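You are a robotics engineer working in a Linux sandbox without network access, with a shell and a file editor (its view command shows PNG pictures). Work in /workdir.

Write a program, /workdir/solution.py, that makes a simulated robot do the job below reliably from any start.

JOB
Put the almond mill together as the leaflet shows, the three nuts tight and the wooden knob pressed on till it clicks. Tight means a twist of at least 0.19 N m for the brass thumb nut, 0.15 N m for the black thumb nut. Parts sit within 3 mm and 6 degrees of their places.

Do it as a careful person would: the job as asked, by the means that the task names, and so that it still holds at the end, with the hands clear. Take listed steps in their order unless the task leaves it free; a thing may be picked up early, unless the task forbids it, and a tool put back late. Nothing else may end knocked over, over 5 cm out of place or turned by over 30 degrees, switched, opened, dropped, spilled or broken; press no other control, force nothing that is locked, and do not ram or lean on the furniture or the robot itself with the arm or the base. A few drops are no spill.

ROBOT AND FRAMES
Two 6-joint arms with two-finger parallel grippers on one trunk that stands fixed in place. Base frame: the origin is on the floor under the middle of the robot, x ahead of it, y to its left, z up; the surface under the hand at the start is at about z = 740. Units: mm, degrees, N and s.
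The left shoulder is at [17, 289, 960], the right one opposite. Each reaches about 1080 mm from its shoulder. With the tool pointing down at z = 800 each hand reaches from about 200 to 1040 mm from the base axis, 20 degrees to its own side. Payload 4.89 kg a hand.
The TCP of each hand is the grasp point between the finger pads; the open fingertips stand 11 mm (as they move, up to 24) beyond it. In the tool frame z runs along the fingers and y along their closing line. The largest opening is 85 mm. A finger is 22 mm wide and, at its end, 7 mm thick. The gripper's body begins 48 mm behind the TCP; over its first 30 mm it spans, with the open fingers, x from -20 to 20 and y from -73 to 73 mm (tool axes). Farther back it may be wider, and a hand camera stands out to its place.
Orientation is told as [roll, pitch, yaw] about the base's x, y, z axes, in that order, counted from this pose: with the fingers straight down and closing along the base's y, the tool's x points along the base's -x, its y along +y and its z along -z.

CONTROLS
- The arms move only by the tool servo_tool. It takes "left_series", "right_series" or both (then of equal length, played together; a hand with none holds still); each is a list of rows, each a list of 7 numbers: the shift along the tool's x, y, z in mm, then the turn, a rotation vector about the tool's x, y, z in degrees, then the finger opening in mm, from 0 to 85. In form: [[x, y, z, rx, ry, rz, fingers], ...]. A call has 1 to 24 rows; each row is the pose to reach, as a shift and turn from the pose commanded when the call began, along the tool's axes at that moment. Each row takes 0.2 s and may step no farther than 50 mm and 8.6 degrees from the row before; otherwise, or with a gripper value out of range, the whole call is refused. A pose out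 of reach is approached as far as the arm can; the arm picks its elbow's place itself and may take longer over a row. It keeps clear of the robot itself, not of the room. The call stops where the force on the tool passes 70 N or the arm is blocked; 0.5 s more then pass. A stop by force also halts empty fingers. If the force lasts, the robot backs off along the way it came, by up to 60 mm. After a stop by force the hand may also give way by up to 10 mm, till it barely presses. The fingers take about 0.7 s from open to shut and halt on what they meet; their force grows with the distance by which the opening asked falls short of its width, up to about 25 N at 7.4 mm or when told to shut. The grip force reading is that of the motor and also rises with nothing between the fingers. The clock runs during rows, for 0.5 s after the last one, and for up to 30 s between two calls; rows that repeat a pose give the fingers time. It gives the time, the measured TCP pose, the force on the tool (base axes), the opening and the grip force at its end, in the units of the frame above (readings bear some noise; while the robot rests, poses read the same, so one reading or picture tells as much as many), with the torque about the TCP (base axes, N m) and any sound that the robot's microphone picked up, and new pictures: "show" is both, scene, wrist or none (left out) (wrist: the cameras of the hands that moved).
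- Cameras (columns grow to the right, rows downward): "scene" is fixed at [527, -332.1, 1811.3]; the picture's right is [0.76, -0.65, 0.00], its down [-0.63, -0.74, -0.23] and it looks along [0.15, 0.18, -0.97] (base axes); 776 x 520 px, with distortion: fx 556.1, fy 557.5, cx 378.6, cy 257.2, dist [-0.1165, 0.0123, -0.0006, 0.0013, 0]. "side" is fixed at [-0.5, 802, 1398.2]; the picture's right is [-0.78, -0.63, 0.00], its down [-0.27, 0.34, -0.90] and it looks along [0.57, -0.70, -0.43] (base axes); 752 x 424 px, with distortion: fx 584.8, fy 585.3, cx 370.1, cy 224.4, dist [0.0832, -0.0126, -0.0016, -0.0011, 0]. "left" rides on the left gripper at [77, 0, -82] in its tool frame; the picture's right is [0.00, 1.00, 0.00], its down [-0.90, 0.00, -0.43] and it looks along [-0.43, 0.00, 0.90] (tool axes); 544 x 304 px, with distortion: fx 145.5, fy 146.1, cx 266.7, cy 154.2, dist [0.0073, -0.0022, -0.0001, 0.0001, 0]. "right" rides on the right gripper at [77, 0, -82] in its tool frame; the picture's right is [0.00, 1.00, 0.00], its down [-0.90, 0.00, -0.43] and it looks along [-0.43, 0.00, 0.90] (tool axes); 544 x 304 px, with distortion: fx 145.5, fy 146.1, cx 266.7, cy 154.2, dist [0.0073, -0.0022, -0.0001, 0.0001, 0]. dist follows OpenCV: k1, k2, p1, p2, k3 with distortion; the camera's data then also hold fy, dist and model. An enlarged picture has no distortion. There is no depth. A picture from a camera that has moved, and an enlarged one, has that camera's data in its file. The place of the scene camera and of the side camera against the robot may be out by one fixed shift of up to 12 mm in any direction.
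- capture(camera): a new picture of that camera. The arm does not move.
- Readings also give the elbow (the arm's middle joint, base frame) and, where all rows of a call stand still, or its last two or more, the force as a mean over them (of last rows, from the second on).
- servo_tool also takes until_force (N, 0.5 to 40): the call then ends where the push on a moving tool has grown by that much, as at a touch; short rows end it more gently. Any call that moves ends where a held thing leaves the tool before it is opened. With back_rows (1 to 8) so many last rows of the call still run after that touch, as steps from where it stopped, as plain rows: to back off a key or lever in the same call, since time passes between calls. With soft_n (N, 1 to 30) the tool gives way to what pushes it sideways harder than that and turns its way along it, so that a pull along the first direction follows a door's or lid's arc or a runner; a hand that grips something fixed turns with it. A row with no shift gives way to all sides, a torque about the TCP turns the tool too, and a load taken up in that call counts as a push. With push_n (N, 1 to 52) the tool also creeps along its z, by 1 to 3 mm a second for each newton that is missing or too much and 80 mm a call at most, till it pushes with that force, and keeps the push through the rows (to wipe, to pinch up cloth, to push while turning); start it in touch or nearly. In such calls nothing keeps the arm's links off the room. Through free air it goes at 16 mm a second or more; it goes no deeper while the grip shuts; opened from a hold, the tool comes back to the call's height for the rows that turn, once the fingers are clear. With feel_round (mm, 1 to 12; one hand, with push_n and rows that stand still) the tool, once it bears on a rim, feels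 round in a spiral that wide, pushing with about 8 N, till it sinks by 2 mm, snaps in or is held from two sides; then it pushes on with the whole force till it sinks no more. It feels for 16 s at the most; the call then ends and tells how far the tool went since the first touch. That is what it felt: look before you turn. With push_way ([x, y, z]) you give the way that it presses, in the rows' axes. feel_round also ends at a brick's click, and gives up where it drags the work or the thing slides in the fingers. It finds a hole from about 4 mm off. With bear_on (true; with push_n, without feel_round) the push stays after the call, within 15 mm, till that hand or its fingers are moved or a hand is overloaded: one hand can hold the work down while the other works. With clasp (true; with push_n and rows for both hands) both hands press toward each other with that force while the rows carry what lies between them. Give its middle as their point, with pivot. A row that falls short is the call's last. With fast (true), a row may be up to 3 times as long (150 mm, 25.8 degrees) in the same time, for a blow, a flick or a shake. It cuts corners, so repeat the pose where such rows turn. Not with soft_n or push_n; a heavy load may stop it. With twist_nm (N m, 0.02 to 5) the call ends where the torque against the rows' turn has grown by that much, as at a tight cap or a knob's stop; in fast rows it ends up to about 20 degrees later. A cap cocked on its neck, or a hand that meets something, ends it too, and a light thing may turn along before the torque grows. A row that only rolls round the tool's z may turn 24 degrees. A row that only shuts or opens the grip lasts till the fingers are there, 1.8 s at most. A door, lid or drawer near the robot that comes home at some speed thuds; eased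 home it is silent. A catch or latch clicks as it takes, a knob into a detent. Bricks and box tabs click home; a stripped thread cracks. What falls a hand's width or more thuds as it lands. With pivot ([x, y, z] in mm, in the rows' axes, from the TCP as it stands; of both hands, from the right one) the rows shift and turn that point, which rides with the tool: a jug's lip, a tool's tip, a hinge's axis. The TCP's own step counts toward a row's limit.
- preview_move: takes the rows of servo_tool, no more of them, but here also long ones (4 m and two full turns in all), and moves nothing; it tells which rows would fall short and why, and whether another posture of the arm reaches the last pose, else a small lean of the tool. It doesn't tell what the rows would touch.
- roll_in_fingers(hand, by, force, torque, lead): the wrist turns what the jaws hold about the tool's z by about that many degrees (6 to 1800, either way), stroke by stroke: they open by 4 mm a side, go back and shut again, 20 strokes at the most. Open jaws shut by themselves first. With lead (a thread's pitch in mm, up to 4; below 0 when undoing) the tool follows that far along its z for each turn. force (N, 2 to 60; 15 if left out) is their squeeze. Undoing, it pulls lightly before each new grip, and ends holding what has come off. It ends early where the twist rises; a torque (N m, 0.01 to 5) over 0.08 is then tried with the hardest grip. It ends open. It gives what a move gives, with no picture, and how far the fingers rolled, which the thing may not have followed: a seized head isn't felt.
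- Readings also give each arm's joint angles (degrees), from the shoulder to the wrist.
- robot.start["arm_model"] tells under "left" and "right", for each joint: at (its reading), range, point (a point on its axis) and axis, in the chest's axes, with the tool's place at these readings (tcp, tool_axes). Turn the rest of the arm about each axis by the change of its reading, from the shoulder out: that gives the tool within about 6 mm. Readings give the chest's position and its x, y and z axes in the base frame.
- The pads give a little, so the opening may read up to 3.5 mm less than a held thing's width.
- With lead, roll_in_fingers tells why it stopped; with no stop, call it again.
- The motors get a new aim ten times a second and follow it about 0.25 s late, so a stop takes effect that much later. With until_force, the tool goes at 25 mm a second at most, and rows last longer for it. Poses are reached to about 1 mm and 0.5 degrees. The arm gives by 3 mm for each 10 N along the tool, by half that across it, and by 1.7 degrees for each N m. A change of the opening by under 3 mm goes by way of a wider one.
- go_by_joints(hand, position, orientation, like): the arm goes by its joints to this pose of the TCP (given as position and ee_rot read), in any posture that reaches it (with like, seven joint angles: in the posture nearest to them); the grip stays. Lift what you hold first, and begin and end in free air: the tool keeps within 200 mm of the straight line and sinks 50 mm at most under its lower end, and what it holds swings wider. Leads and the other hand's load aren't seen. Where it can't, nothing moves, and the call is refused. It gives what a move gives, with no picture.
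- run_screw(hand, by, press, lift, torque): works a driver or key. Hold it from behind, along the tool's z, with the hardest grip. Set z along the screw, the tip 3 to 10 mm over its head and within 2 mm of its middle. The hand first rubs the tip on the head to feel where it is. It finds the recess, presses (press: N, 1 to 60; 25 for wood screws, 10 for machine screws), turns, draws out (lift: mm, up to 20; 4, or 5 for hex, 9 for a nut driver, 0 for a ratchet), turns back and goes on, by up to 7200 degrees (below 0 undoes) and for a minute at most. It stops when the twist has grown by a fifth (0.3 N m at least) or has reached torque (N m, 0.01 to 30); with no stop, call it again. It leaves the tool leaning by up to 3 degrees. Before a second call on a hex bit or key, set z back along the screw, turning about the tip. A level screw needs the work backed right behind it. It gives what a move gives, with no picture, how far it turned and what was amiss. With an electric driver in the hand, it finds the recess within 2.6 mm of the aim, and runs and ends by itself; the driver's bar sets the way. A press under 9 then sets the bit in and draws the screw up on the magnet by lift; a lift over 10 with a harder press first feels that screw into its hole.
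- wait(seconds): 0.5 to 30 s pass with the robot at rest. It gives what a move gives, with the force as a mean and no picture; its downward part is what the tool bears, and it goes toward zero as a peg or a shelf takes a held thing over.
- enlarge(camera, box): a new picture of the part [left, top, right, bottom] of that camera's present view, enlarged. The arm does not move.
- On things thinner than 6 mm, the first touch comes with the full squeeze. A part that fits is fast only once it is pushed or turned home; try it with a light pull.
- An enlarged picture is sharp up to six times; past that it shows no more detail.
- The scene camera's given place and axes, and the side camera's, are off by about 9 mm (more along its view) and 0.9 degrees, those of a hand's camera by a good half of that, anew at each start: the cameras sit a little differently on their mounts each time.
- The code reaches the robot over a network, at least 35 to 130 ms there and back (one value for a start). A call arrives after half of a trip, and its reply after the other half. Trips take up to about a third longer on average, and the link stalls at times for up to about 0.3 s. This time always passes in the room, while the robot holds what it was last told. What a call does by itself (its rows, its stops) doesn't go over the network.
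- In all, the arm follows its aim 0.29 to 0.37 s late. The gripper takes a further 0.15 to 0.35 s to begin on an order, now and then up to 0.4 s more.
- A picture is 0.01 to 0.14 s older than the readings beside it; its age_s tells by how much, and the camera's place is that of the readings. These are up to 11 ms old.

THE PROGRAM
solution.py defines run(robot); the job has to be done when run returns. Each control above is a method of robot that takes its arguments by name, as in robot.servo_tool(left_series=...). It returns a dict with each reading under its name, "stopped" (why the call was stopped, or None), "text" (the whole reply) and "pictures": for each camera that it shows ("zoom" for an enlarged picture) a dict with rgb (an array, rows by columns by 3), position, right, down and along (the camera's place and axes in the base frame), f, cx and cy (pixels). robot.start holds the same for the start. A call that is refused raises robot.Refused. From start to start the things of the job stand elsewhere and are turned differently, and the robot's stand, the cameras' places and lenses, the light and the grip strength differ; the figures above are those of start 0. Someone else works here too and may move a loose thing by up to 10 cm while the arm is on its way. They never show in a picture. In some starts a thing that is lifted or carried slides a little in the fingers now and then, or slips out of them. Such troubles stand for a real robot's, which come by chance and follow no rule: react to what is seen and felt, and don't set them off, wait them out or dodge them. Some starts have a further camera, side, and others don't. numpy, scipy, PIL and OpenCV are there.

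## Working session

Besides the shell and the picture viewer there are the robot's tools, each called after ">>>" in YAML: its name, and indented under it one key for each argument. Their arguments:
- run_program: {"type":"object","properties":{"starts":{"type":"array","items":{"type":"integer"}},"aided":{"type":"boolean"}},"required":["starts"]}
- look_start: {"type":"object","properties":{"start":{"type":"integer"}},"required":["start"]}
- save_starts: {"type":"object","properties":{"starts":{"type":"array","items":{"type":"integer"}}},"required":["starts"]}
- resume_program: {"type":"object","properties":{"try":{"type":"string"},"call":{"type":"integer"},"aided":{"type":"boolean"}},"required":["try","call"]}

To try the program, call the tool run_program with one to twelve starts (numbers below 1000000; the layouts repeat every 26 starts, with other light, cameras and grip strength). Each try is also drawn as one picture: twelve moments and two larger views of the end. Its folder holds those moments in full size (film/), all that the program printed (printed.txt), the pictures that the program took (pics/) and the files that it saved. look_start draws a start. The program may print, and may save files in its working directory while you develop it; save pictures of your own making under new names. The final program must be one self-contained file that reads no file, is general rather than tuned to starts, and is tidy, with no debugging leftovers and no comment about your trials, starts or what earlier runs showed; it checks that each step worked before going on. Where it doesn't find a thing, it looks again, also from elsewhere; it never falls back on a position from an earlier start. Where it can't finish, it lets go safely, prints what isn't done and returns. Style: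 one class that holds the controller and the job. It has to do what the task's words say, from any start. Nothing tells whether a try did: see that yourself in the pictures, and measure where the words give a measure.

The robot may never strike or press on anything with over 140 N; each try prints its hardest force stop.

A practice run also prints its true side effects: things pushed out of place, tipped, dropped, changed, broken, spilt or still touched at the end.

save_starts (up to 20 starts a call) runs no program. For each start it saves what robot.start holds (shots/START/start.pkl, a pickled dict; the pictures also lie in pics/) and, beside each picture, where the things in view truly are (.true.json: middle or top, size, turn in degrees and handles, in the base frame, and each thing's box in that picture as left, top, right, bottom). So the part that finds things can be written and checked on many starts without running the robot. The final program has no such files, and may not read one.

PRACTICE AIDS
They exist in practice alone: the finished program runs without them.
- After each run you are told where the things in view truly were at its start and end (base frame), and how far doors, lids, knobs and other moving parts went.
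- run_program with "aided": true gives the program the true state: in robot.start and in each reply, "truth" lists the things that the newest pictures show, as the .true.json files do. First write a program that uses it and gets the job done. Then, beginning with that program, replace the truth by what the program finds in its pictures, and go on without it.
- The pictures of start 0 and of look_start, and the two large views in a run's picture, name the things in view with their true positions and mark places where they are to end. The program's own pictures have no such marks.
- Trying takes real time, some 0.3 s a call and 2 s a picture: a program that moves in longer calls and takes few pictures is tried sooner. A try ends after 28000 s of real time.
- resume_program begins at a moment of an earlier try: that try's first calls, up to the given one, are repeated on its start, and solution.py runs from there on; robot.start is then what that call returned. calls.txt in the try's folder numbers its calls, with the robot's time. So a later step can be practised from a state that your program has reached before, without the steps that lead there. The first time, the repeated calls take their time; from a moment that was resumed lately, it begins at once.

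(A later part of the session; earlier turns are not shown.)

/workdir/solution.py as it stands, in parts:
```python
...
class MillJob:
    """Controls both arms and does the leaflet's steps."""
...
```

```bash
cd /workdir/runs; grep -v "^  fit" 037_start209/log.txt | cut -c1-250 | grep -v "chart_bench\|feel_past/aim\|look enlarge\|feel_past  \|park/travel" | sed 's/<lambda>.stack.lower_onto.//;s/T\[[^]]*\]//' | head -60
```

```text
survey [] []
220 t484 >/stack/lower_onto/bring/fetch/free_up/set_aside/take/travel   R [787.8, -286.9, 843.7] [-1.0, 44.9, -105.3] F[0.0, -0.7, -0.2]  w72.3  
222 t488 stack/lower_onto/bring/fetch/free_up/set_aside/take/close_on   R [788.9, -288.3, 819.2] [0.1, 45.1, -105.1] F[-0.4, 0.2, -0.8]  w72.3  
223 t490 lower_onto/bring/fetch/free_up/set_aside/take/close_on/touch  {'until_force': 8} R [789.0, -288.2, 793.1] [0.2, 45.1, -105.1] F[-0.7, -0.2, 0.4]  w72.3  
224 t492 onto/bring/fetch/free_up/set_aside/take/close_on/set_fingers   R [789.0, -288.2, 793.1] [0.2, 45.1, -105.1] F[0.1, -0.4, -0.5]  w59.2  
225 t493 da>/stack/lower_onto/bring/fetch/free_up/set_aside/take/lift   R [788.5, -288.0, 828.1] [0.1, 45.0, -105.1] F[0.6, -0.4, -0.9]  w59.2  
  hold mill hopper [ 0.24  0.03  0.12 -0.01  0.32  0.  ] 0.62 [-0.13  0.01  1.21 -0.01 -0.1   0.  ] 0.68 
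227 t500 ack/lower_onto/bring/fetch/free_up/set_aside/put_down/travel   R [567.7, -85.5, 1068.3] [28.9, -20.6, -61.8] F[-0.1, 0.2, -0.8]  w59.2  
228 t502 ack/lower_onto/bring/fetch/free_up/set_aside/put_down/travel   R [480.7, -3.1, 1012.1] [0.1, -54.3, -29.9] F[0.2, 0.4, 0.9]  w0.1 stopped in row 11 (right hand): the held thing left the tool; the commanded pose is now t
  at 228 bring/fetch/free_up/set_aside/put_down/travel/play/check_load
229 t505 withdraw/back_out/touch  {'until_force': 10} R [481.0, -4.1, 1052.9] [0.1, -54.2, -29.9] F[0.9, -0.4, 0.0]  w0.1  
survey [] []
240 t540 >/stack/lower_onto/bring/fetch/free_up/set_aside/take/travel   L [535.0, 27.8, 888.3] [-20.1, -30.6, -114.5] F[0.0, -0.5, -0.2]  w71.9  
241 t541 >/stack/lower_onto/bring/fetch/free_up/set_aside/take/travel   L [601.2, -37.0, 844.7] [-0.2, -44.9, -149.9] F[0.5, 0.0, -1.3]  w71.9  
243 t545 stack/lower_onto/bring/fetch/free_up/set_aside/take/close_on   L [601.7, -38.9, 819.4] [-0.2, -44.9, -149.8] F[-0.4, 0.1, 0.6]  w71.9  
244 t547 lower_onto/bring/fetch/free_up/set_aside/take/close_on/touch  {'until_force': 8} L [600.3, -37.3, 793.8] [0.3, -45.3, -150.2] F[0.6, -0.5, -0.4]  w71.9  
245 t549 onto/bring/fetch/free_up/set_aside/take/close_on/set_fingers   L [600.6, -37.0, 793.8] [0.3, -45.3, -150.2] F[0.3, 0.5, -0.3]  w58.5  
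246 t551 da>/stack/lower_onto/bring/fetch/free_up/set_aside/take/lift   L [600.8, -37.7, 828.8] [0.3, -45.2, -150.2] F[0.1, 0.1, -0.6]  w58.5  
  hold mill hopper [-0.25  0.01 -0.08 -0.01 -0.16  0.  ] 0.78 [-0.09  0.04 -0.28 -0.01 -0.2  -0.  ] 0.79 
248 t555 ack/lower_onto/bring/fetch/free_up/set_aside/put_down/travel   L [401.9, 50.5, 822.2] [0.0, 53.9, 179.9] F[-0.9, 0.2, -1.0]  w58.5  
  hold mill hopper [ 0.18  0.01 -0.04  0.    0.21 -0.  ] 0.89 [ 0.24  0.04 -0.12  0.01  0.24 -0.  ] 0.89 
250 t557 tack/lower_onto/bring/fetch/free_up/set_aside/put_down/touch  {'until_force': 6} L [402.4, 50.4, 785.1] [0.0, 53.8, 179.9] F[-0.2, 0.2, 0.2]  w58.5  
251 t558 tack/lower_onto/bring/fetch/free_up/set_aside/put_down/touch  {'until_force': 4} L [402.2, 50.8, 783.5] [0.0, 53.8, 179.9] F[0.7, -0.1, -0.7]  w58.5  
252 t560 to/bring/fetch/free_up/set_aside/put_down/let_go/set_fingers   L [402.1, 50.8, 783.5] [0.0, 53.8, 179.9] F[-0.1, -0.1, 0.2]  w66.4  
253 t561 ack/lower_onto/bring/fetch/free_up/set_aside/put_down/let_go   L [401.9, 51.0, 833.9] [0.0, 53.8, 179.9] F[-0.2, -0.1, 0.6]  w66.4  
254 t568 bring/fetch/take/travel   L [435.9, 49.9, 850.7] [-4.5, 0.9, -79.8] F[0.4, 0.6, -0.2]  w85.1  
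255 t572 bring/fetch/take/travel   L [462.5, 49.2, 862.8] [-0.4, 51.0, -0.4] F[-0.3, 0.2, -0.1]  w85.1  
257 t578 bring/fetch/take/travel   L [464.8, 40.3, 863.1] [0.1, 20.9, -4.1] F[0.2, 0.5, 0.2]  w85.1  
259 t579 bring/fetch/take/close_on   L [464.8, 39.9, 837.7] [0.1, 20.9, -4.6] F[1.1, -0.2, -0.2]  w85.1  
260 t582 bring/fetch/take/close_on/touch  {'until_force': 8} L [463.2, 40.8, 787.5] [0.1, 21.0, -4.5] F[0.3, 0.1, -0.7]  w85.1  
261 t584 mbda>/stack/lower_onto/bring/fetch/take/close_on/set_fingers   L [463.3, 40.8, 787.7] [-0.1, 21.2, -4.6] F[-0.6, -0.6, 0.9]  w76.4  
262 t586 bring/fetch/take/lift   L [463.9, 40.4, 823.0] [-0.2, 20.9, -4.6] F[-0.3, -1.0, -0.3]  w0.0 stopped in row 3 (left hand): the held thing left the tool; the commanded pose is now the measured one s
  at 262 bring/fetch/take/lift/line/play/check_load
263 t588 withdraw/back_out/touch  {'until_force': 10} L [464.7, 40.3, 862.9] [-0.2, 20.9, -4.6] F[0.2, -0.7, -0.6]  w0.0  
survey [] []
274 t606 bring/fetch/take/travel   L [405.5, 58.0, 840.9] [0.4, 30.0, 15.2] F[0.0, -0.2, 0.5]  w85.2  
276 t608 bring/fetch/take/close_on   L [406.9, 56.2, 815.0] [-0.2, 29.8, 14.9] F[-1.4, 0.4, -0.7]  w85.2  
277 t610 bring/fetch/take/close_on/touch  {'until_force': 8} L [405.4, 56.4, 800.3] [0.2, 30.5, 15.1] F[-0.9, -0.2, -0.5]  w85.2  
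278 t612 mbda>/stack/lower_onto/bring/fetch/take/close_on/set_fingers   L [405.5, 56.5, 800.6] [0.1, 30.4, 15.1] F[0.3, 0.5, 0.0]  w76.5  
279 t613 bring/fetch/take/lift   L [404.6, 55.9, 834.9] [0.1, 30.4, 15.1] F[-0.6, 0.0, -0.5]  w76.5  
  hold mill hopper [-0.12  0.04  0.04 -0.02  0.12 -0.  ] 0.84 [-0.35  0.22  0.4  -0.09  0.05 -0.  ] 0.89 
281 t618 bring/hold_over/travel   L [655.5, -165.1, 1020.0] [0.0, 30.0, 75.1] F[-0.6, -0.5, -1.1]  w76.5  
  hold mill hopper [-0.11  0.04  0.1  -0.02 -0.06 -0.  ] 0.94 [-0.25  0.15  0.44 -0.04 -0.23 -0.  ] 0.95 
284 t620 bring/hold_over/tare wait {'seconds': 0.5}   
285 t621   L [656.5, -165.2, 999.1] [-0.5, 30.4, 74.8] F[-0.3, -0.3, -1.2]  w76.5  
286 t626 feel_past/advance/touch  {'until_force': 6} L [656.5, -164.8, 891.8] [-0.5, 30.4, 74.8] F[0.4, -0.2, -0.4]  w76.5  
292 t632 feel_past/probe   L [656.8, -164.5, 883.6] [0.4, 30.4, 75.2] F[0.7, -0.6, -1.2]  w76.5  
293 t633 feel_past/probe   L [656.6, -164.3, 881.9] [0.4, 30.4, 75.2] F[-0.2, -0.9, -0.3]  w76.5  
294 t635 press_home/probe   L [656.7, -164.6, 878.6] [0.2, 30.5, 75.1] F[0.2, -0.4, 2.6]  w76.5  
295 t636 let_go/set_fingers   L [656.8, -164.3, 877.3] [0.2, 30.5, 75.1] F[0.6, -0.4, 0.9]  w83.1  
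296 t638 let_go   L [656.6, -164.0, 1027.7] [0.2, 30.5, 75.1] F[0.2, 1.0, -0.1]  w83.1  
  seen mill hopper [ 0.14  0.23 -1.08 -0.14  0.17  0.  ] 1.0 144 
done the hopper 297 638
```

```bash
cd /workdir/dev; ls; cat mk.sh; wc -l src/*; grep -n "DEV" src/* | wc -l; grep -n "DEV" src/*
```

```text
a.png
b.png
base.py
body.pkl
c.png
cal0.py
cal1.py
col0.py
d.png
dims.py
dims2.py
e1.py
e2.py
e3.py
e4.py
e5.py
e6.py
e7.py
e8.py
ed.py
fake.py
g0.png
g1.png
geo.py
harness.py
ld.py
leaf.png
leaf_a.png
leaf_b.png
leaf_c.png
m.py
mk.sh
mosaic.py
room0.py
shapes0.py
sr.py
src
src_v0
src_v1
src_v2
src_v3
src_v4
src_v5
src_v6
src_v7
src_v8
src_v9
sv.py
t0.py
t1.py
t10.py
t11.py
t12.py
t13.py
t14.py
t15.py
t16.py
t17.py
t18.py
t19.py
t2.py
t20.py
t21.py
t22.py
t3.py
t4.py
t5.py
t6.py
t7.py
t8.py
t9.py
tr.py
u.py
why.py
x1.py
x10.py
x11.py
x12.py
x13.py
x2.py
x3.py
x4.py
x5.py
x6.py
x7.py
x8.py
x9.py
xlib.py
#!/bin/bash
# mk.sh EXP : solution.py = src + harness + EXP
cd /workdir/dev; cat src/[a-y]_*.py harness.py "$1" > ../solution.py; python3 -c "import ast;ast.parse(open('../solution.py').read())"
   210 src/a_geo.py
   157 src/b_parts.py
   152 src/c_vision.py
   314 src/d_survey.py
   627 src/e_ctrl.py
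   244 src/f_find.py
   789 src/g_job.py
  2493 total
12
src/e_ctrl.py:589:        self.log("  hold", thing.kind.name, untwist(inv(tool) @ fit.pose @ inv(thing.held)), round(fit.support, 2), untwist(inv(tool) @ wider.pose @ inv(thing.held)), round(wider.support, 2), self.true_hold(hand))  # DEV
src/e_ctrl.py:616:        if length(untwist(inv(self.tool(hand)) @ fit.pose @ inv(thing.held))) > 3: self.say("  slid", thing.kind.name, self.n, untwist(inv(self.tool(hand)) @ fit.pose @ inv(thing.held)), round(fit.support, 2))  # DEV
src/f_find.py:88:        self.say("survey", [k.name for k in self.missing()], [(t.pose[:2, 3].round(), t.kind.form.hi.round()) for t in self.strangers if t.pose[1, 3] < 330])  # DEV
src/f_find.py:214:        self.say("  left on mill", kind.name, untwist(inv(thing.pose) @ fit.pose), round(fit.support, 2), fit.count, self.support_needed(view, kind, fit.pose))  # DEV
src/g_job.py:259:            self.say("  caught", thing.kind.name, self.n, catch, np.array(change, float), round(self.to_go(hand, at, back), 1), self.force(hand) - self.free_force[hand], self.true_off(thing, at))  # DEV
src/g_job.py:295:        self.say("  seen", kind.name, off, round(fit.support, 2), fit.count, self.true_off(thing, thing.pose))  # DEV
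src/g_job.py:412:        self.say("  drawer", untwist(inv(DRAWER_SEAT) @ drawer.seat), fit.support)  # DEV
src/g_job.py:609:        self.say("  crank", untwist(inv(crank.pose) @ fit.pose), round(fit.support, 2), fit.count, self.true_off(crank, fit.pose))  # DEV
src/g_job.py:778:                self.say("done", steps[stage][0], self.n, round(self.readings["clock"]))  # DEV
src/g_job.py:782:                self.say("  at", self.n, self.where())  # DEV
src/g_job.py:785:            if self.stop_here():  # DEV
src/g_job.py:786:                return  # DEV
```

```bash
cd /workdir/dev; cat harness.py; cat x6.py; cat ed.py
```

```text
# ================================================================ DEV
import sys, pickle, os, time, glob, traceback, json
np.set_printoptions(suppress=True, precision=2, linewidth=170)
KINDS = {k.name: k for k in (BODY, DRAWER, BUSH, SPINDLE, CONE, RING, HOPPER, BRIDGE, BRASS_NUT, COLLAR, CRANK, BLACK_NUT, KNOB, BLOCK, LEAFLET)}
def truth_pose(t):
    k = KINDS[t['name']]; at = pose([*t['centre'][:2], t['foot_top_z'][0]], t['yaw'])
    if k is DRAWER: at = at @ spin(90) @ shift(-28.5)
    if k is CRANK: at = at @ shift(-38.1)
    return at
class Pk(pickle.Pickler):
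    def persistent_id(s, o):
        return o.name if isinstance(o, Rec) and getattr(o, 'name', None) in KINDS and hasattr(o, 'creases') else None
class Up(pickle.Unpickler):
    def persistent_load(s, n): return KINDS[n]
_refine = refine
DBG = Rec(n=0, job=None)
def overlay(view, edges, at, name, note=''):
    im = view.rgb[..., ::-1].astype(np.uint8).copy()
    if len(edges.points):
        for q in edge_pixels(view, edges, at)[0]: cv2.circle(im, tuple(np.int32(np.clip(q * 16, -1e6, 1e6))), 9, (0, 0, 255), -1, cv2.LINE_AA, 4)
    cv2.putText(im, note, (2, 12), 0, .42, (255, 255, 0)); os.makedirs('fit', exist_ok=True); cv2.imwrite(f'fit/{name}.jpg', im)
_match = match
def report(view, edges, f):
    if DBG.job is not None and not getattr(DBG, 'quiet', False):
        DBG.n += 1; who = '/'.join(x.name for x in traceback.extract_stack()[-4:-2])
        note = f'{DBG.job.n}.{DBG.n} {who} sup {f.support:.2f} n {f.count}'
        overlay(view, edges, f.pose, f'{DBG.job.n:03d}_{DBG.n}', note); DBG.job.log('  fit', note, f.x, '->', f.pose[:3, 3], round(bearing(f.pose[:3, 0]), 1))
    return f
def refine(view, edges, *a, **k):
    return report(view, edges, _refine(view, edges, *a, **k))
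def match(view, edges, *a):
    DBG.quiet = True; f = _match(view, edges, *a); DBG.quiet = False
    return report(view, edges, f)
class Dev(MillJob):
    def __init__(s, robot):
        DBG.job = s; s.logf = open('log.txt', 'w'); os.makedirs('ck', exist_ok=True)
        if 'arm_model' in robot.start and robot.start.get('clock', 0) == 0:
            MillJob.__init__(s, robot); s.n = 0; s.resumed = False
        else:
            cands = []
            for t, c in RESUME:
                st = Up(open(f'/workdir/runs/{t}/ck/{c}.pkl', 'rb')).load()
                cands.append((abs(st['readings']['clock'] - robot.start.get('clock', st['readings']['clock'])) + sum(length(np.subtract(st['readings'][h + '_position'], robot.start.get(h + '_position', st['readings'][h + '_position']))) for h in SIDES), len(cands), st))
            s.foreign = []; s.hints = []; s.__dict__.update(min(cands)[2]); [t.__dict__.setdefault('tried', []) for t in s.things]; [t.__dict__.setdefault('rough', t.sighted is not None) for t in s.things]; s.robot = robot; s.resumed = True; s.readings.update(robot.start)
    def log(s, *a):
        print(*a, file=s.logf, flush=True)
    def say(s, *a):
        if not str(a[0]).startswith(globals().get('QUIET', ('done', '  seen', '  crank', '  drawer', '  caught'))): print(*a)
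        s.log(*a)
    def save(s):
        st = {k: v for k, v in s.__dict__.items() if k not in ('robot', 'logf')}; st['readings'] = {k: v for k, v in s.readings.items() if k != 'pictures'}
        Pk(open(f'ck/{s.n}.pkl', 'wb')).dump(st)
    def call(s, control, **a):
        s.save(); r = MillJob.call(s, control, **a); s.n += 1; DBG.n = 0
        who = '/'.join(f.name for f in traceback.extract_stack()[:-1] if f.name not in ('play', 'line', '<module>', 'run', 'call', '_run_module_as_main', '_run_code', 'look_at'))[-60:]
        hs = [h for h in SIDES if h + '_series' in a or a.get('hand') == h]
        o = {k: v for k, v in a.items() if not k.endswith('series') and k not in ('box', 'hand', 'camera')}
        txt = [l for l in r['text'].split('\n') if not l.startswith(('left', 'right', 'clock', 'chest', 'hardest press', 'picture', 'truth'))] if hs or control == 'wait' else ''
        s.last = (f"{s.n} t{s.readings['clock']:.0f} {who} {control if control != 'servo_tool' else ''} {o or ''} " + ' '.join(
            f"{h[0].upper()} {r[h + '_position']} {r[h + '_ee_rot']} F{r[h + '_contact_force']} T{r[h + '_wrist_torque']} w{r[h + '_width']}" for h in hs) + f" {r['stopped'] or ''} {' | '.join(txt)[:400]}")
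        s.log(s.last); return r
    def seed(s):
        s.things = [make_thing(KINDS[t['name']], truth_pose(t)) for t in s.readings['truth'] if t['name'] in KINDS]
        s.body = [t for t in s.things if t.kind is BODY][0]; s.body.margin = 0.7; s.body.seat = shift()
    def true_off(s, thing, at):
        c = [t for t in s.readings.get('truth') or [] if t['name'] == thing.kind.name]
        if not c: return ''
        t = min(c, key=lambda t: length((truth_pose(t) - at)[:3, 3])); d = (truth_pose(t) - at)[:3, 3]
        return f"T{d} yaw {wrap(bearing(truth_pose(t)[:3, 0]) - bearing(at[:3, 0]), thing.kind.turns or 1):.0f} tilt {t['tilt']}"
    def true_hold(s, hand): return s.true_off(s.load[hand], s.load[hand].pose)
    wh = []
    def where(s): s.wh = s.wh + [s.stage]; return '/'.join(f.name for f in traceback.extract_tb(sys.exc_info()[2])[1:])
    def stop_here(s):
        s.save(); return s.stage >= globals().get('STOP', 99) or s.wh.count(s.stage) >= globals().get('MOST', 6)
    def first(s, kind):
        return [t for t in s.things if t.kind is kind and t.seat is None][0]
    def show(s, *kinds):
        for t in s.readings.get('truth') or []:
            if any(t['name'] == k.name for k in kinds):
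                rel = inv(s.body.pose) @ truth_pose(t); s.say('   T', t['name'], rel[:3, 3], 'yaw', round(bearing(rel[:3, 0])), 'tilt', t['tilt'])
RESUME=[]
def run(robot):
    s=Dev(robot)
    try: s.run()
    except Exception: s.say(traceback.format_exc()[-900:])
    s.save(); print('calls',s.n,'clock',round(s.readings['clock']))
def sub(path, old, new):
    s = open(path).read()
    assert s.count(old) == 1, (path, old, s.count(old))
    open(path, 'w').write(s.replace(old, new))
def between(path, start, end, new):
    s = open(path).read()
    a = s.index(start); b = s.index(end, a) if end else len(s)
    open(path, 'w').write(s[:a] + new + s[b:])
A,B,C,D,E,F,G=('/workdir/dev/src/'+n+'.py' for n in 'a_geo b_parts c_vision d_survey e_ctrl f_find g_job'.split());H='/workdir/dev/harness.py'
```

```bash
cd /workdir/dev; cat > z_run.txt <<'E'


def run(robot):
    MillJob(robot).run()
E
cat > fin.sh <<'E'
#!/bin/bash
cd /workdir/dev; cat src/[a-y]_*.py z_run.txt | grep -v '# DEV$' > ../solution.py; python3 -c "import ast;ast.parse(open('../solution.py').read())"
E
chmod +x fin.sh; sed -n 750,790p src/g_job.py; ./fin.sh; awk 'length>120' ../solution.py | wc -l; python3 -m pyflakes ../solution.py 2>&1 | head; cat src/a_geo.py src/b_parts.py
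```

```text
        for hand in sorted(SIDES, key=lambda h: bool(self.load[h])):
            if self.load[hand]:
                self.put_back(hand)
            self.park(hand)

    def leave(self):
        """Ends with empty hands, clear of the work."""
        for _ in range(3):
            try:
                return self.withdraw()
            except (Trouble, self.robot.Refused) as trouble:
                print(f"While leaving: {trouble}")
                for hand in SIDES:
                    if self.load[hand]:
                        self.touch(hand, raised(self.tool(hand), self.table_height() - self.tool(hand)[2, 3]), 3)
                        self.let_go(hand, 60)

    def run(self):
        steps = self.steps()
        troubles, unsure = [0] * len(steps), self.body is None
        while self.stage < len(steps) and max(troubles) < ATTEMPTS:
            stage = self.stage
            try:
                if unsure:
                    self.withdraw()
                    self.survey()
                unsure = False
                steps[stage][1]()
                self.say("done", steps[stage][0], self.n, round(self.readings["clock"]))  # DEV
                self.stage, self.placing = stage + 1, []
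            except (Trouble, self.robot.Refused) as trouble:
                print(f"Trouble with {steps[stage][0]}: {trouble}")
                self.say("  at", self.n, self.where())  # DEV
                troubles[stage] += 1
                unsure = True
            if self.stop_here():  # DEV
                return  # DEV
        self.leave()
        undone = [name for name, _ in steps[self.stage:]]
        print("Not done: " + ", ".join(undone) if undone else "The mill is put together.")
28
python3.13: No module named pyflakes
"""Puts the almond mill together in the leaflet's order. Units: mm, degrees, N."""

from functools import lru_cache, partial
from itertools import chain, product
from types import SimpleNamespace as Rec

import cv2
import numpy as np
from scipy.optimize import least_squares
from scipy.spatial.distance import cdist
from scipy.spatial.transform import Rotation

# ---------------------------------------------------------------- poses


def pose(xyz=(0, 0, 0), yaw=0.0, pitch=0.0, roll=0.0):
    """A 4 x 4 pose: turned about x, then y, then z, then shifted."""
    m = shift(*xyz)
    m[:3, :3] = Rotation.from_euler("xyz", [roll, pitch, yaw], degrees=True).as_matrix()
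    return m


def shift(x=0.0, y=0.0, z=0.0):
    m = np.eye(4)
    m[:3, 3] = x, y, z
    return m


def twist(v):
    """The pose of a shift and a rotation vector."""
    m = shift(*v[:3])
    m[:3, :3] = cv2.Rodrigues(np.radians(np.array(v[3:6], float)))[0]
    return m


def untwist(m):
    return np.r_[m[:3, 3], Rotation.from_matrix(m[:3, :3]).as_rotvec(degrees=True)]


def spin(angle):
    return twist([0, 0, 0, 0, 0, angle])


def nudged(m, v):
    """m turned about its own origin and shifted, both along the outer frame's axes."""
    return shift(*m[:3, 3]) @ twist(v) @ shift(*-m[:3, 3]) @ m


def raised(m, height):
    return shift(z=height) @ m


def inv(m):
    out = np.eye(4)
    out[:3, :3] = m[:3, :3].T
    out[:3, 3] = -m[:3, :3].T @ m[:3, 3]
    return out


def apply(m, points):
    """The points carried by one pose, or by each of a stack of poses."""
    if m.ndim == 3:
        return points @ m[:, :3, :3].transpose(0, 2, 1) + m[:, None, :3, 3]
    return np.asarray(points, float) @ m[:3, :3].T + m[:3, 3]


def length(v):
    return np.linalg.norm(v, axis=-1)


def unit(v):
    return v / np.maximum(length(v), 1e-9)[..., None]


def wrap(angle, period=360.0):
    return (angle + period / 2) % period - period / 2


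def bearing(v):
    return np.degrees(np.arctan2(v[1], v[0]))


def lattice(*axes):
    return np.stack(np.meshgrid(*axes, indexing="ij"), -1).reshape(-1, len(axes))


def span(reach, step):
    """Even steps from -reach to reach, zero among them."""
    n = int(np.ceil(reach / step))
    return np.linspace(-reach, reach, 2 * n + 1)


# ---------------------------------------------------------------- shapes


def lathe(*profile, at=shift()):
    """A solid of revolution about z from (radius, height) pairs."""
    r, z = np.array(profile, float).T
    return Rec(r=r, z=z, lo=np.array([-r.max(), -r.max(), z[0]]), hi=np.array([r.max(), r.max(), z[-1]]), at=at)


def cylinder(radius, z0, z1, x=0.0, y=0.0):
    return lathe((radius, z0), (radius, z1), at=shift(x, y))


def box(x0, x1, y0, y1, z0, z1, at=shift()):
    return Rec(r=None, lo=np.array([x0, y0, z0], float), hi=np.array([x1, y1, z1], float), at=at)


def square(half, z0, z1):
    return box(-half, half, -half, half, z0, z1)


def gap(solid, points):
    """A lower bound of the points' distances from the solid, below zero inside it."""
    x, y, z = np.moveaxis((points - solid.at[:3, 3]) @ solid.at[:3, :3], -1, 0)
    ends = np.maximum(solid.lo[2] - z, z - solid.hi[2])
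    if solid.r is not None:
        return np.maximum(ends, np.sqrt(x * x + y * y) - np.interp(z, solid.z, solid.r))
    sides = np.maximum(np.maximum(solid.lo[0] - x, x - solid.hi[0]), np.maximum(solid.lo[1] - y, y - solid.hi[1]))
    return np.maximum(ends, sides)


def inside(form, points, grow=0.0):
    hit = np.all((points > form.lo - grow) & (points < form.hi + grow), axis=-1)
    near = points[hit]
    filled = np.any([gap(solid, near) < grow for solid in form.solids], axis=0)
    for hole in form.holes:
        filled &= gap(hole, near) > -grow
    hit[hit] = filled
    return hit


def skin(solid, step):
    """Points that cover the solid's surface."""
    counts = np.clip(np.ceil((solid.hi - solid.lo) / step).astype(int) + 1, 2, 16)
    u = lattice(*(np.linspace(-1, 1, n) for n in counts))
    u = u[abs(u).max(1) > 0.999]
    p = (solid.lo + solid.hi + u * (solid.hi - solid.lo)) / 2
    if solid.r is not None:
        p[:, :2] = unit(u[:, :2]) * (abs(u[:, :2]).max(1) * np.interp(p[:, 2], solid.z, solid.r))[:, None]
    return apply(solid.at, p)


def shape(solids, holes=(), grain=6.0):
    """Solids less holes, with points all over the solids and a ball round them."""
    skins = [skin(solid, grain) for solid in solids]
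    points = np.vstack(skins)
    lo, hi = points.min(0), points.max(0)
    return Rec(solids=list(solids), holes=list(holes), skins=skins, skin=points, lo=lo - 0.5, hi=hi + 0.5,
               middle=(lo + hi) / 2, radius=length(points - (lo + hi) / 2).max())


def rims(solid, step):
    """Points and tangents along the circles of a lathe or the twelve edges of a box."""
    runs = []
    if solid.r is None:
        for a in range(3):
            n = int(np.clip((solid.hi[a] - solid.lo[a]) / step, 5, 40))
            axes = [(solid.lo[k], solid.hi[k]) for k in range(3)]
            axes[a] = np.linspace(solid.lo[a], solid.hi[a], n + 2)[1:-1]
            runs.append((lattice(*axes), np.tile(np.eye(3)[a], (4 * n, 1))))
    else:
        for r, z in zip(solid.r, solid.z):
            a = np.linspace(0, 2 * np.pi, int(np.clip(2 * np.pi * r / step, 20, 72)), endpoint=False)
            runs.append((np.c_[r * np.cos(a), r * np.sin(a), z + 0 * a], np.c_[-np.sin(a), np.cos(a), 0 * a]))
    return [(apply(solid.at, p), t @ solid.at[:3, :3].T) for p, t in runs]


def creases(form, step):
    """Points, tangents and outward directions along the sharp edges of the shape's surface."""
    p, t = (np.vstack(v) for v in zip(*(run for s in form.solids + form.holes for run in rims(s, step))))
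    u = unit(np.cross(t, np.where(abs(t[:, 2:]) > 0.9, [1, 0, 0], [0, 0, 1])))
    a = (np.arange(24)[:, None, None] + 0.5) * np.pi / 12
    ways = np.cos(a) * u + np.sin(a) * np.cross(t, u)
    free = ~inside(form, p + 0.3 * ways)
    share = free.mean(0)
    keep = (share > 0.1) & (share < 0.9) & (abs(share - 0.5) > 0.06)
    return p[keep], t[keep], unit((ways * free[..., None]).sum(0))[keep]


def brows(form, eye, step):
    """Points, tangents and outward directions along the lathes' soft bends, where these make the outline."""
    for solid in (s for s in form.solids if s.r is not None):
        slopes, e = np.diff(solid.r) / np.diff(solid.z), apply(inv(solid.at), eye)
        for (p, t), r, z, below, above in zip(rims(solid, step)[1:], solid.r[1:], solid.z[1:], slopes, slopes[1:]):
            out = np.cross(t, solid.at[:3, 2])
            ahead = out @ (eye - solid.at[:3, 3]) - r
            keep = ((ahead - below * (e[2] - z)) * (ahead - above * (e[2] - z)) < 0) & (0 < below - above < 0.41)
            yield p[keep], t[keep], out[keep]


def flanks(form, eye, step):
    """Points, tangents and outward directions along the lathes' sides as seen from eye."""
    for solid in (s for s in form.solids if s.r is not None):
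        e, axes = apply(inv(solid.at), eye), solid.at[:3, :3]
        for r0, r1, z0, z1 in zip(solid.r, solid.r[1:], solid.z, solid.z[1:]):
            slope = (r1 - r0) / (z1 - z0)
            cosine = (r0 + slope * (e[2] - z0)) / max(length(e[:2]), 1e-6)
            if abs(cosine) > 0.95 or z1 - z0 < 2:
                continue
            n = int(np.clip((z1 - z0) / step, 2, 30))
            k = (np.arange(n)[:, None] + 0.5) / n
            for a in np.arctan2(e[1], e[0]) + np.array([-1, 1]) * np.arccos(cosine):
                d = np.array([np.cos(a), np.sin(a), 0])
                along = (r1 - r0) * d + [0, 0, z1 - z0]
                yield (apply(solid.at, r0 * d + [0, 0, z0] + k * along), np.tile(axes @ unit(along), (n, 1)),
                       np.tile(axes @ unit(d - [0, 0, slope]), (n, 1)))


# ---------------------------------------------------------------- the mill's parts

POST = 62.0
CRANK_PIN = 76.3
CRANK_BEARING, ROOMY_BEARING = -35.0, -128.0
CRANK_DROOP = 13.0
DRAWER_SEAT = pose((0, -45.3, 6), 90)
DRAWER_KNOB = 17.8
KNOB_AXIS = pose((0, 0, 20.8), pitch=-90)
BODY_AND_LANE = box(-85, 85, -170, 60, 0, 60)
KNOB_ON_CRANK = shift(CRANK_PIN, 0, 7.4)
BLOCK_HOLES = (-50, 0, 50)


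def part(name, solids, holes, tints, width, band, floor, rests=(0, 90, 180), topples=(), turns=None, grip_x=None,
         step=1.5):
    """A kind of part, standing on its origin.

    The pads take it where it is `width` wide, between the heights in `band`, and keep above `floor`:
    across its y at grip_x, else across its axis. It can lie tipped about its y by the angles in `rests`,
    and a long one can lean from there. From the angles in `topples` it falls upright by itself.
    `turns` is the turn that leaves it unchanged, None if any does.
    """
    def on_ground(angles):
        return [raised(pose(pitch=a), -apply(pose(pitch=a), form.skin)[:, 2].min()) for a in angles]

    form = shape(solids, holes, grain=4 * step)
    leanings = [rest + lean for rest in rests for lean in (18, -18, 36, -36, 54, -54) if form.radius > 50]
    return Rec(name=name, form=form, step=step, creases=creases(form, step), tints=np.array(tints), width=width,
               band=band, floor=floor, rests=on_ground(rests), leanings=on_ground(leanings),
               topples=on_ground(topples), turns=turns, grip_x=grip_x)


# Colours, as tints against the bench's wood.
GREEN, RED, BROWN, CREAM = (-0.56, 0.12, 0.0), (0.85, 0.22, -0.9), (0.18, -0.08, -0.87), (-0.07, 0.03, -0.15)
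WHITE, STEEL, BLACK, IRON = (-0.15, 0.21, 0.42), (-0.15, 0.18, -0.1), (-0.16, 0.23, -0.8), (-0.04, 0.08, -0.85)
BRASS, BRONZE, BOXWOOD = (0.06, -0.67, -0.25), (0.28, -0.4, -0.2), (0.07, -0.05, -0.55)
RED_GLINT, BRONZE_SHADE = (0.55, 0.22, -0.5), (0.35, -0.58, -0.7)
BRASS_GLINTS, BRONZE_GLINTS = [(-0.05, -0.45, 0.3), (-0.14, -0.15, 0.45)], [(0.1, -0.25, 0.3), (-0.1, 0.0, 0.4)]

BODY = part(
    "mill body",
    [box(-85, 85, -60, 60, 0, 6), box(-73.2, -28.8, -45.3, 48.2, 6, 44.5), box(28.8, 73.2, -45.3, 48.2, 6, 44.5),
     box(-28.8, 28.8, 42, 48.2, 6, 44.5), box(-75, 75, -45.1, 51.1, 44.5, 55.5), cylinder(32, 55.5, 61),
     *(cylinder(6.4, 55.5, 144, x) for x in (-POST, POST)),
     *(lathe((2.9, 144), (2.9, 162), (2, 163), at=shift(x)) for x in (-POST, POST))],
    [lathe((26.6, 55.5), (26.6, 59.5), (27.2, 61), (27.2, 80)), cylinder(8.05, 44, 55.5),
     *(cylinder(4.25, 44, 55.5, y=y) for y in (-17.5, 17.5))],
    [GREEN], width=64, band=(57, 61), floor=56.7, rests=[0], turns=360, step=3)
DRAWER = part(
    "flour drawer",
    [box(0, 83.3, -27.8, 27.8, 0, 33.3), box(-4.9, 0, -29.5, 29.5, 0, 40),
     lathe((4, 4.9), (4, 16), at=KNOB_AXIS), lathe((8.9, 16), (8.9, 23), (6.5, 26), at=KNOB_AXIS)],
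    [box(3, 81, -25.4, 25.4, 3, 33.3)],
    [BOXWOOD, BROWN], width=55.6, band=(10, 32), floor=9, rests=(0, 90, 175.4), turns=360, grip_x=14.5, step=2.5)
BUSH = part("bronze bush", [cylinder(7.4, 0, 8), cylinder(11.8, 8, 17)], [lathe((6, 0), (5.3, 1), (5.3, 17))],
            [BRONZE, BRONZE_SHADE, *BRONZE_GLINTS], width=23.6, band=(9, 17), floor=10.5, rests=(0, 90, 61.2, 180))
SPINDLE = part(
    "mill spindle",
    [lathe((4, 0), (5, 1.5), (5, 15)), cylinder(9, 15, 19.2), square(5.04, 19.2, 37.3), cylinder(4.95, 37.3, 123.2),
     square(3.45, 123.2, 130.3), cylinder(2.7, 130.3, 143)], [],
    [STEEL, WHITE, IRON], width=9.9, band=(92, 122), floor=85, rests=[92.9], turns=90)
CONE = part("grinding cone", [lathe((15.6, 0), (15.6, 8.7), (10.5, 22))], [square(5.6, 0, 22)],
            [IRON, STEEL], width=32, band=(0, 10), floor=1.5, rests=(0, 112.2, 90, 180), topples=(15, 30),
            turns=90)
RING = part("grinding ring", [cylinder(26.05, 0, 30)], [lathe((19.1, 0), (21.5, 30))],
            [IRON, STEEL], width=52.1, band=(14, 30), floor=12, step=2)
HOPPER = part("mill hopper", [lathe((29.8, 0), (29.8, 28), (38.3, 53))],
              [cylinder(26.7, 0, 8), lathe((22.1, 8), (35.7, 53))],
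              [CREAM], width=76.6, band=(50, 53), floor=38, rests=(0, 81, 180), step=2.5)
HOPPER_NECK = Rec(width=59.6, band=(0, 14), floor=0)
BRIDGE = part("mill bridge", [box(-76, 76, -13, 13, 0, 8)],
              [cylinder(8.25, 0, 8), *(cylinder(3.7, 0, 8, x) for x in (-POST, POST))],
              [GREEN], width=26, band=(0, 8), floor=1.5, rests=[0], turns=180, grip_x=0, step=2.5)
BRASS_NUT = part("brass thumb nut", [cylinder(7.5, 0, 3.8), cylinder(12.55, 3.8, 14)], [cylinder(3.25, 0, 14)],
                 [BRASS, *BRASS_GLINTS], width=25.8, band=(4, 14), floor=4)
COLLAR = part("red collar", [cylinder(14.05, 0, 12)], [cylinder(5.3, 0, 12)],
              [RED, RED_GLINT], width=28.4, band=(0, 12), floor=2, rests=(0, 90))
CRANK = part("mill crank", [box(-11.9, 88.2, -11, 11, 0, 7.4), cylinder(4, 7.4, 24, CRANK_PIN)], [square(3.95, 0, 7.4)],
             [STEEL, WHITE], width=22, band=(0, 7.4), floor=1.5, rests=(0, 190.7), topples=(60, 66, 72),
             turns=360, grip_x=8, step=2)
BLACK_NUT = part("black thumb nut", [cylinder(7.9, 0, 4.8), cylinder(12.4, 4.8, 16), lathe((9, 16), (5.8, 19))],
                 [cylinder(2.9, 0, 13)], [BLACK], width=25.6, band=(5, 16), floor=4.5, rests=(0, 90, 46.8, 180))
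KNOB = part("wooden knob", [lathe((11.45, 0), (11.45, 17), (14.5, 24), (14.5, 32.8), (8.5, 39))],
            [cylinder(4.2, 0, 17)], [BROWN], width=29, band=(24, 33), floor=15, rests=(0, 82.8, 134, 180))
BLOCK = part("parts block", [box(-85, 85, -30, 30, 0, 20)], [cylinder(6, 5, 20, x) for x in BLOCK_HOLES],
             [WHITE], width=60, band=(0, 20), floor=2, rests=[0], turns=180, grip_x=0, step=3)
LEAFLET = part("leaflet", [box(0, 1, -213, 213, 0, 305, pose(pitch=30))], [],
               [WHITE], width=0, band=None, floor=0, rests=[0], turns=360, step=6)
TOPS = [(BODY, 55.5), (BLOCK, 20.0)]
KIT = [BODY, BLOCK, DRAWER, BUSH, BUSH, SPINDLE, CONE, RING, HOPPER, BRIDGE, BRASS_NUT, BRASS_NUT, COLLAR, CRANK,
       BLACK_NUT, KNOB]

# ---------------------------------------------------------------- the robot

SIDES = {"left": 1, "right": -1}
DOWN = np.diag([-1.0, 1.0, -1.0, 1.0])
CAMERA_MOUNT = shift(77, 0, -82) @ pose(pitch=-25.44) @ spin(90)
UPPER_ARM, FOREARM, WRIST_SIDE, WRIST_AHEAD, WRIST_TO_TCP = 425.0, 392.0, 134.0, 100.0, 242.0
FULL_OPENING = 85.0


def pointing(xyz, yaw, tilt=0.0):
    """A tool pose whose fingers lean from straight down toward the heading yaw."""
    return pose(xyz, yaw, -tilt) @ DOWN


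def finger_tip(opening):
    """How far the fingertips stand beyond the TCP."""
    return np.sqrt(57.5 ** 2 - (opening / 2 - 5.1) ** 2) - 32.7


@lru_cache(maxsize=None)
def gripper(opening):
    """The hand's shape in the tool frame."""
    def link(y0, z0, y1, z1, half_width, side):
        at = side @ pose((0, y0, z0), roll=bearing((y1 - y0, z1 - z0)))
        return box(-half_width, half_width, 0, np.hypot(y1 - y0, z1 - z0), -7, 7, at)

    tip, y = finger_tip(opening), opening / 2
    solids = [box(-20, 20, -42, 42, -100, -48), cylinder(38, -200, -98), box(-57, -33, -15, 15, -125, -85),
              box(64, 101, -15, 15, -119, -85), box(38, 70, -10, 10, -125, -105)]
    for side in (spin(0), spin(180)):
        solids += [box(-11, 11, y, y + 7.5, tip - 37.5, tip, side), box(-8, 8, y + 7.5, y + 13, tip - 38, tip - 6, side),
                   box(-15, 15, y + 3, y + 31, tip - 57, tip - 38, side),
                   link(13, -58, y + 9, tip - 45, 19, side), link(59, -90, y + 24, tip - 50, 12, side)]
    return shape(solids, grain=8.0)


def arm_posture(side, base, tools):
    """For a stack of tool poses: balls that cover the arm, room left in its joints, and its last joint's turn."""
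    z = tools[:, :3, 2]
    wrist = tools[:, :3, 3] - WRIST_TO_TCP * z
    w = wrist - base
    radius = length(w[:, :2])
    heading = np.arctan2(w[:, 1], w[:, 0]) + side * np.arcsin(np.minimum(WRIST_SIDE / radius, 1))
    ahead = np.c_[np.cos(heading), np.sin(heading), 0 * heading]
    left = np.c_[-np.sin(heading), np.cos(heading), 0 * heading]
    u = unit(np.cross(z, left))
    bend = wrist - WRIST_AHEAD * u
    out, up = ((bend - base) * ahead).sum(1), (bend - base)[:, 2]
    stretch = np.hypot(out, up)
    lift = np.arctan2(up, out) + np.arccos(np.clip(
        (UPPER_ARM ** 2 + stretch ** 2 - FOREARM ** 2) / (2 * UPPER_ARM * stretch), -1, 1))
    elbow = base + UPPER_ARM * (np.cos(lift)[:, None] * ahead + np.sin(lift)[:, None] * [0, 0, 1])
    inward = -side * WRIST_SIDE * left
    links = [(base + inward, elbow + inward, 6, 58), (elbow + inward, elbow, 3, 62), (elbow, bend - inward, 8, 47),
             (bend - inward, bend, 4, 52), (bend, wrist, 3, 48), (wrist - 15 * z, wrist + 30 * z, 2, 45)]
    balls = np.stack([a + k * (b - a) for a, b, n, _ in links for k in np.linspace(0, 1, n)], 1)
    radii = np.concatenate([np.full(n, float(r)) for _, _, n, r in links])
    roll = np.degrees(np.arctan2(-(u * tools[:, :3, 1]).sum(1), -(u * tools[:, :3, 0]).sum(1)))
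    reach = (UPPER_ARM + FOREARM - 10 - stretch) / 4
    room = np.array([reach, (stretch - 190) / 4, (radius - 190) / 4,
                     (170 - abs(roll)) / 3, 60 * (0.96 - abs((z * left).sum(1)))]).min(1)
    return Rec(balls=balls, radii=radii, room=room, reach=reach, heading=np.degrees(heading), roll=roll)
```

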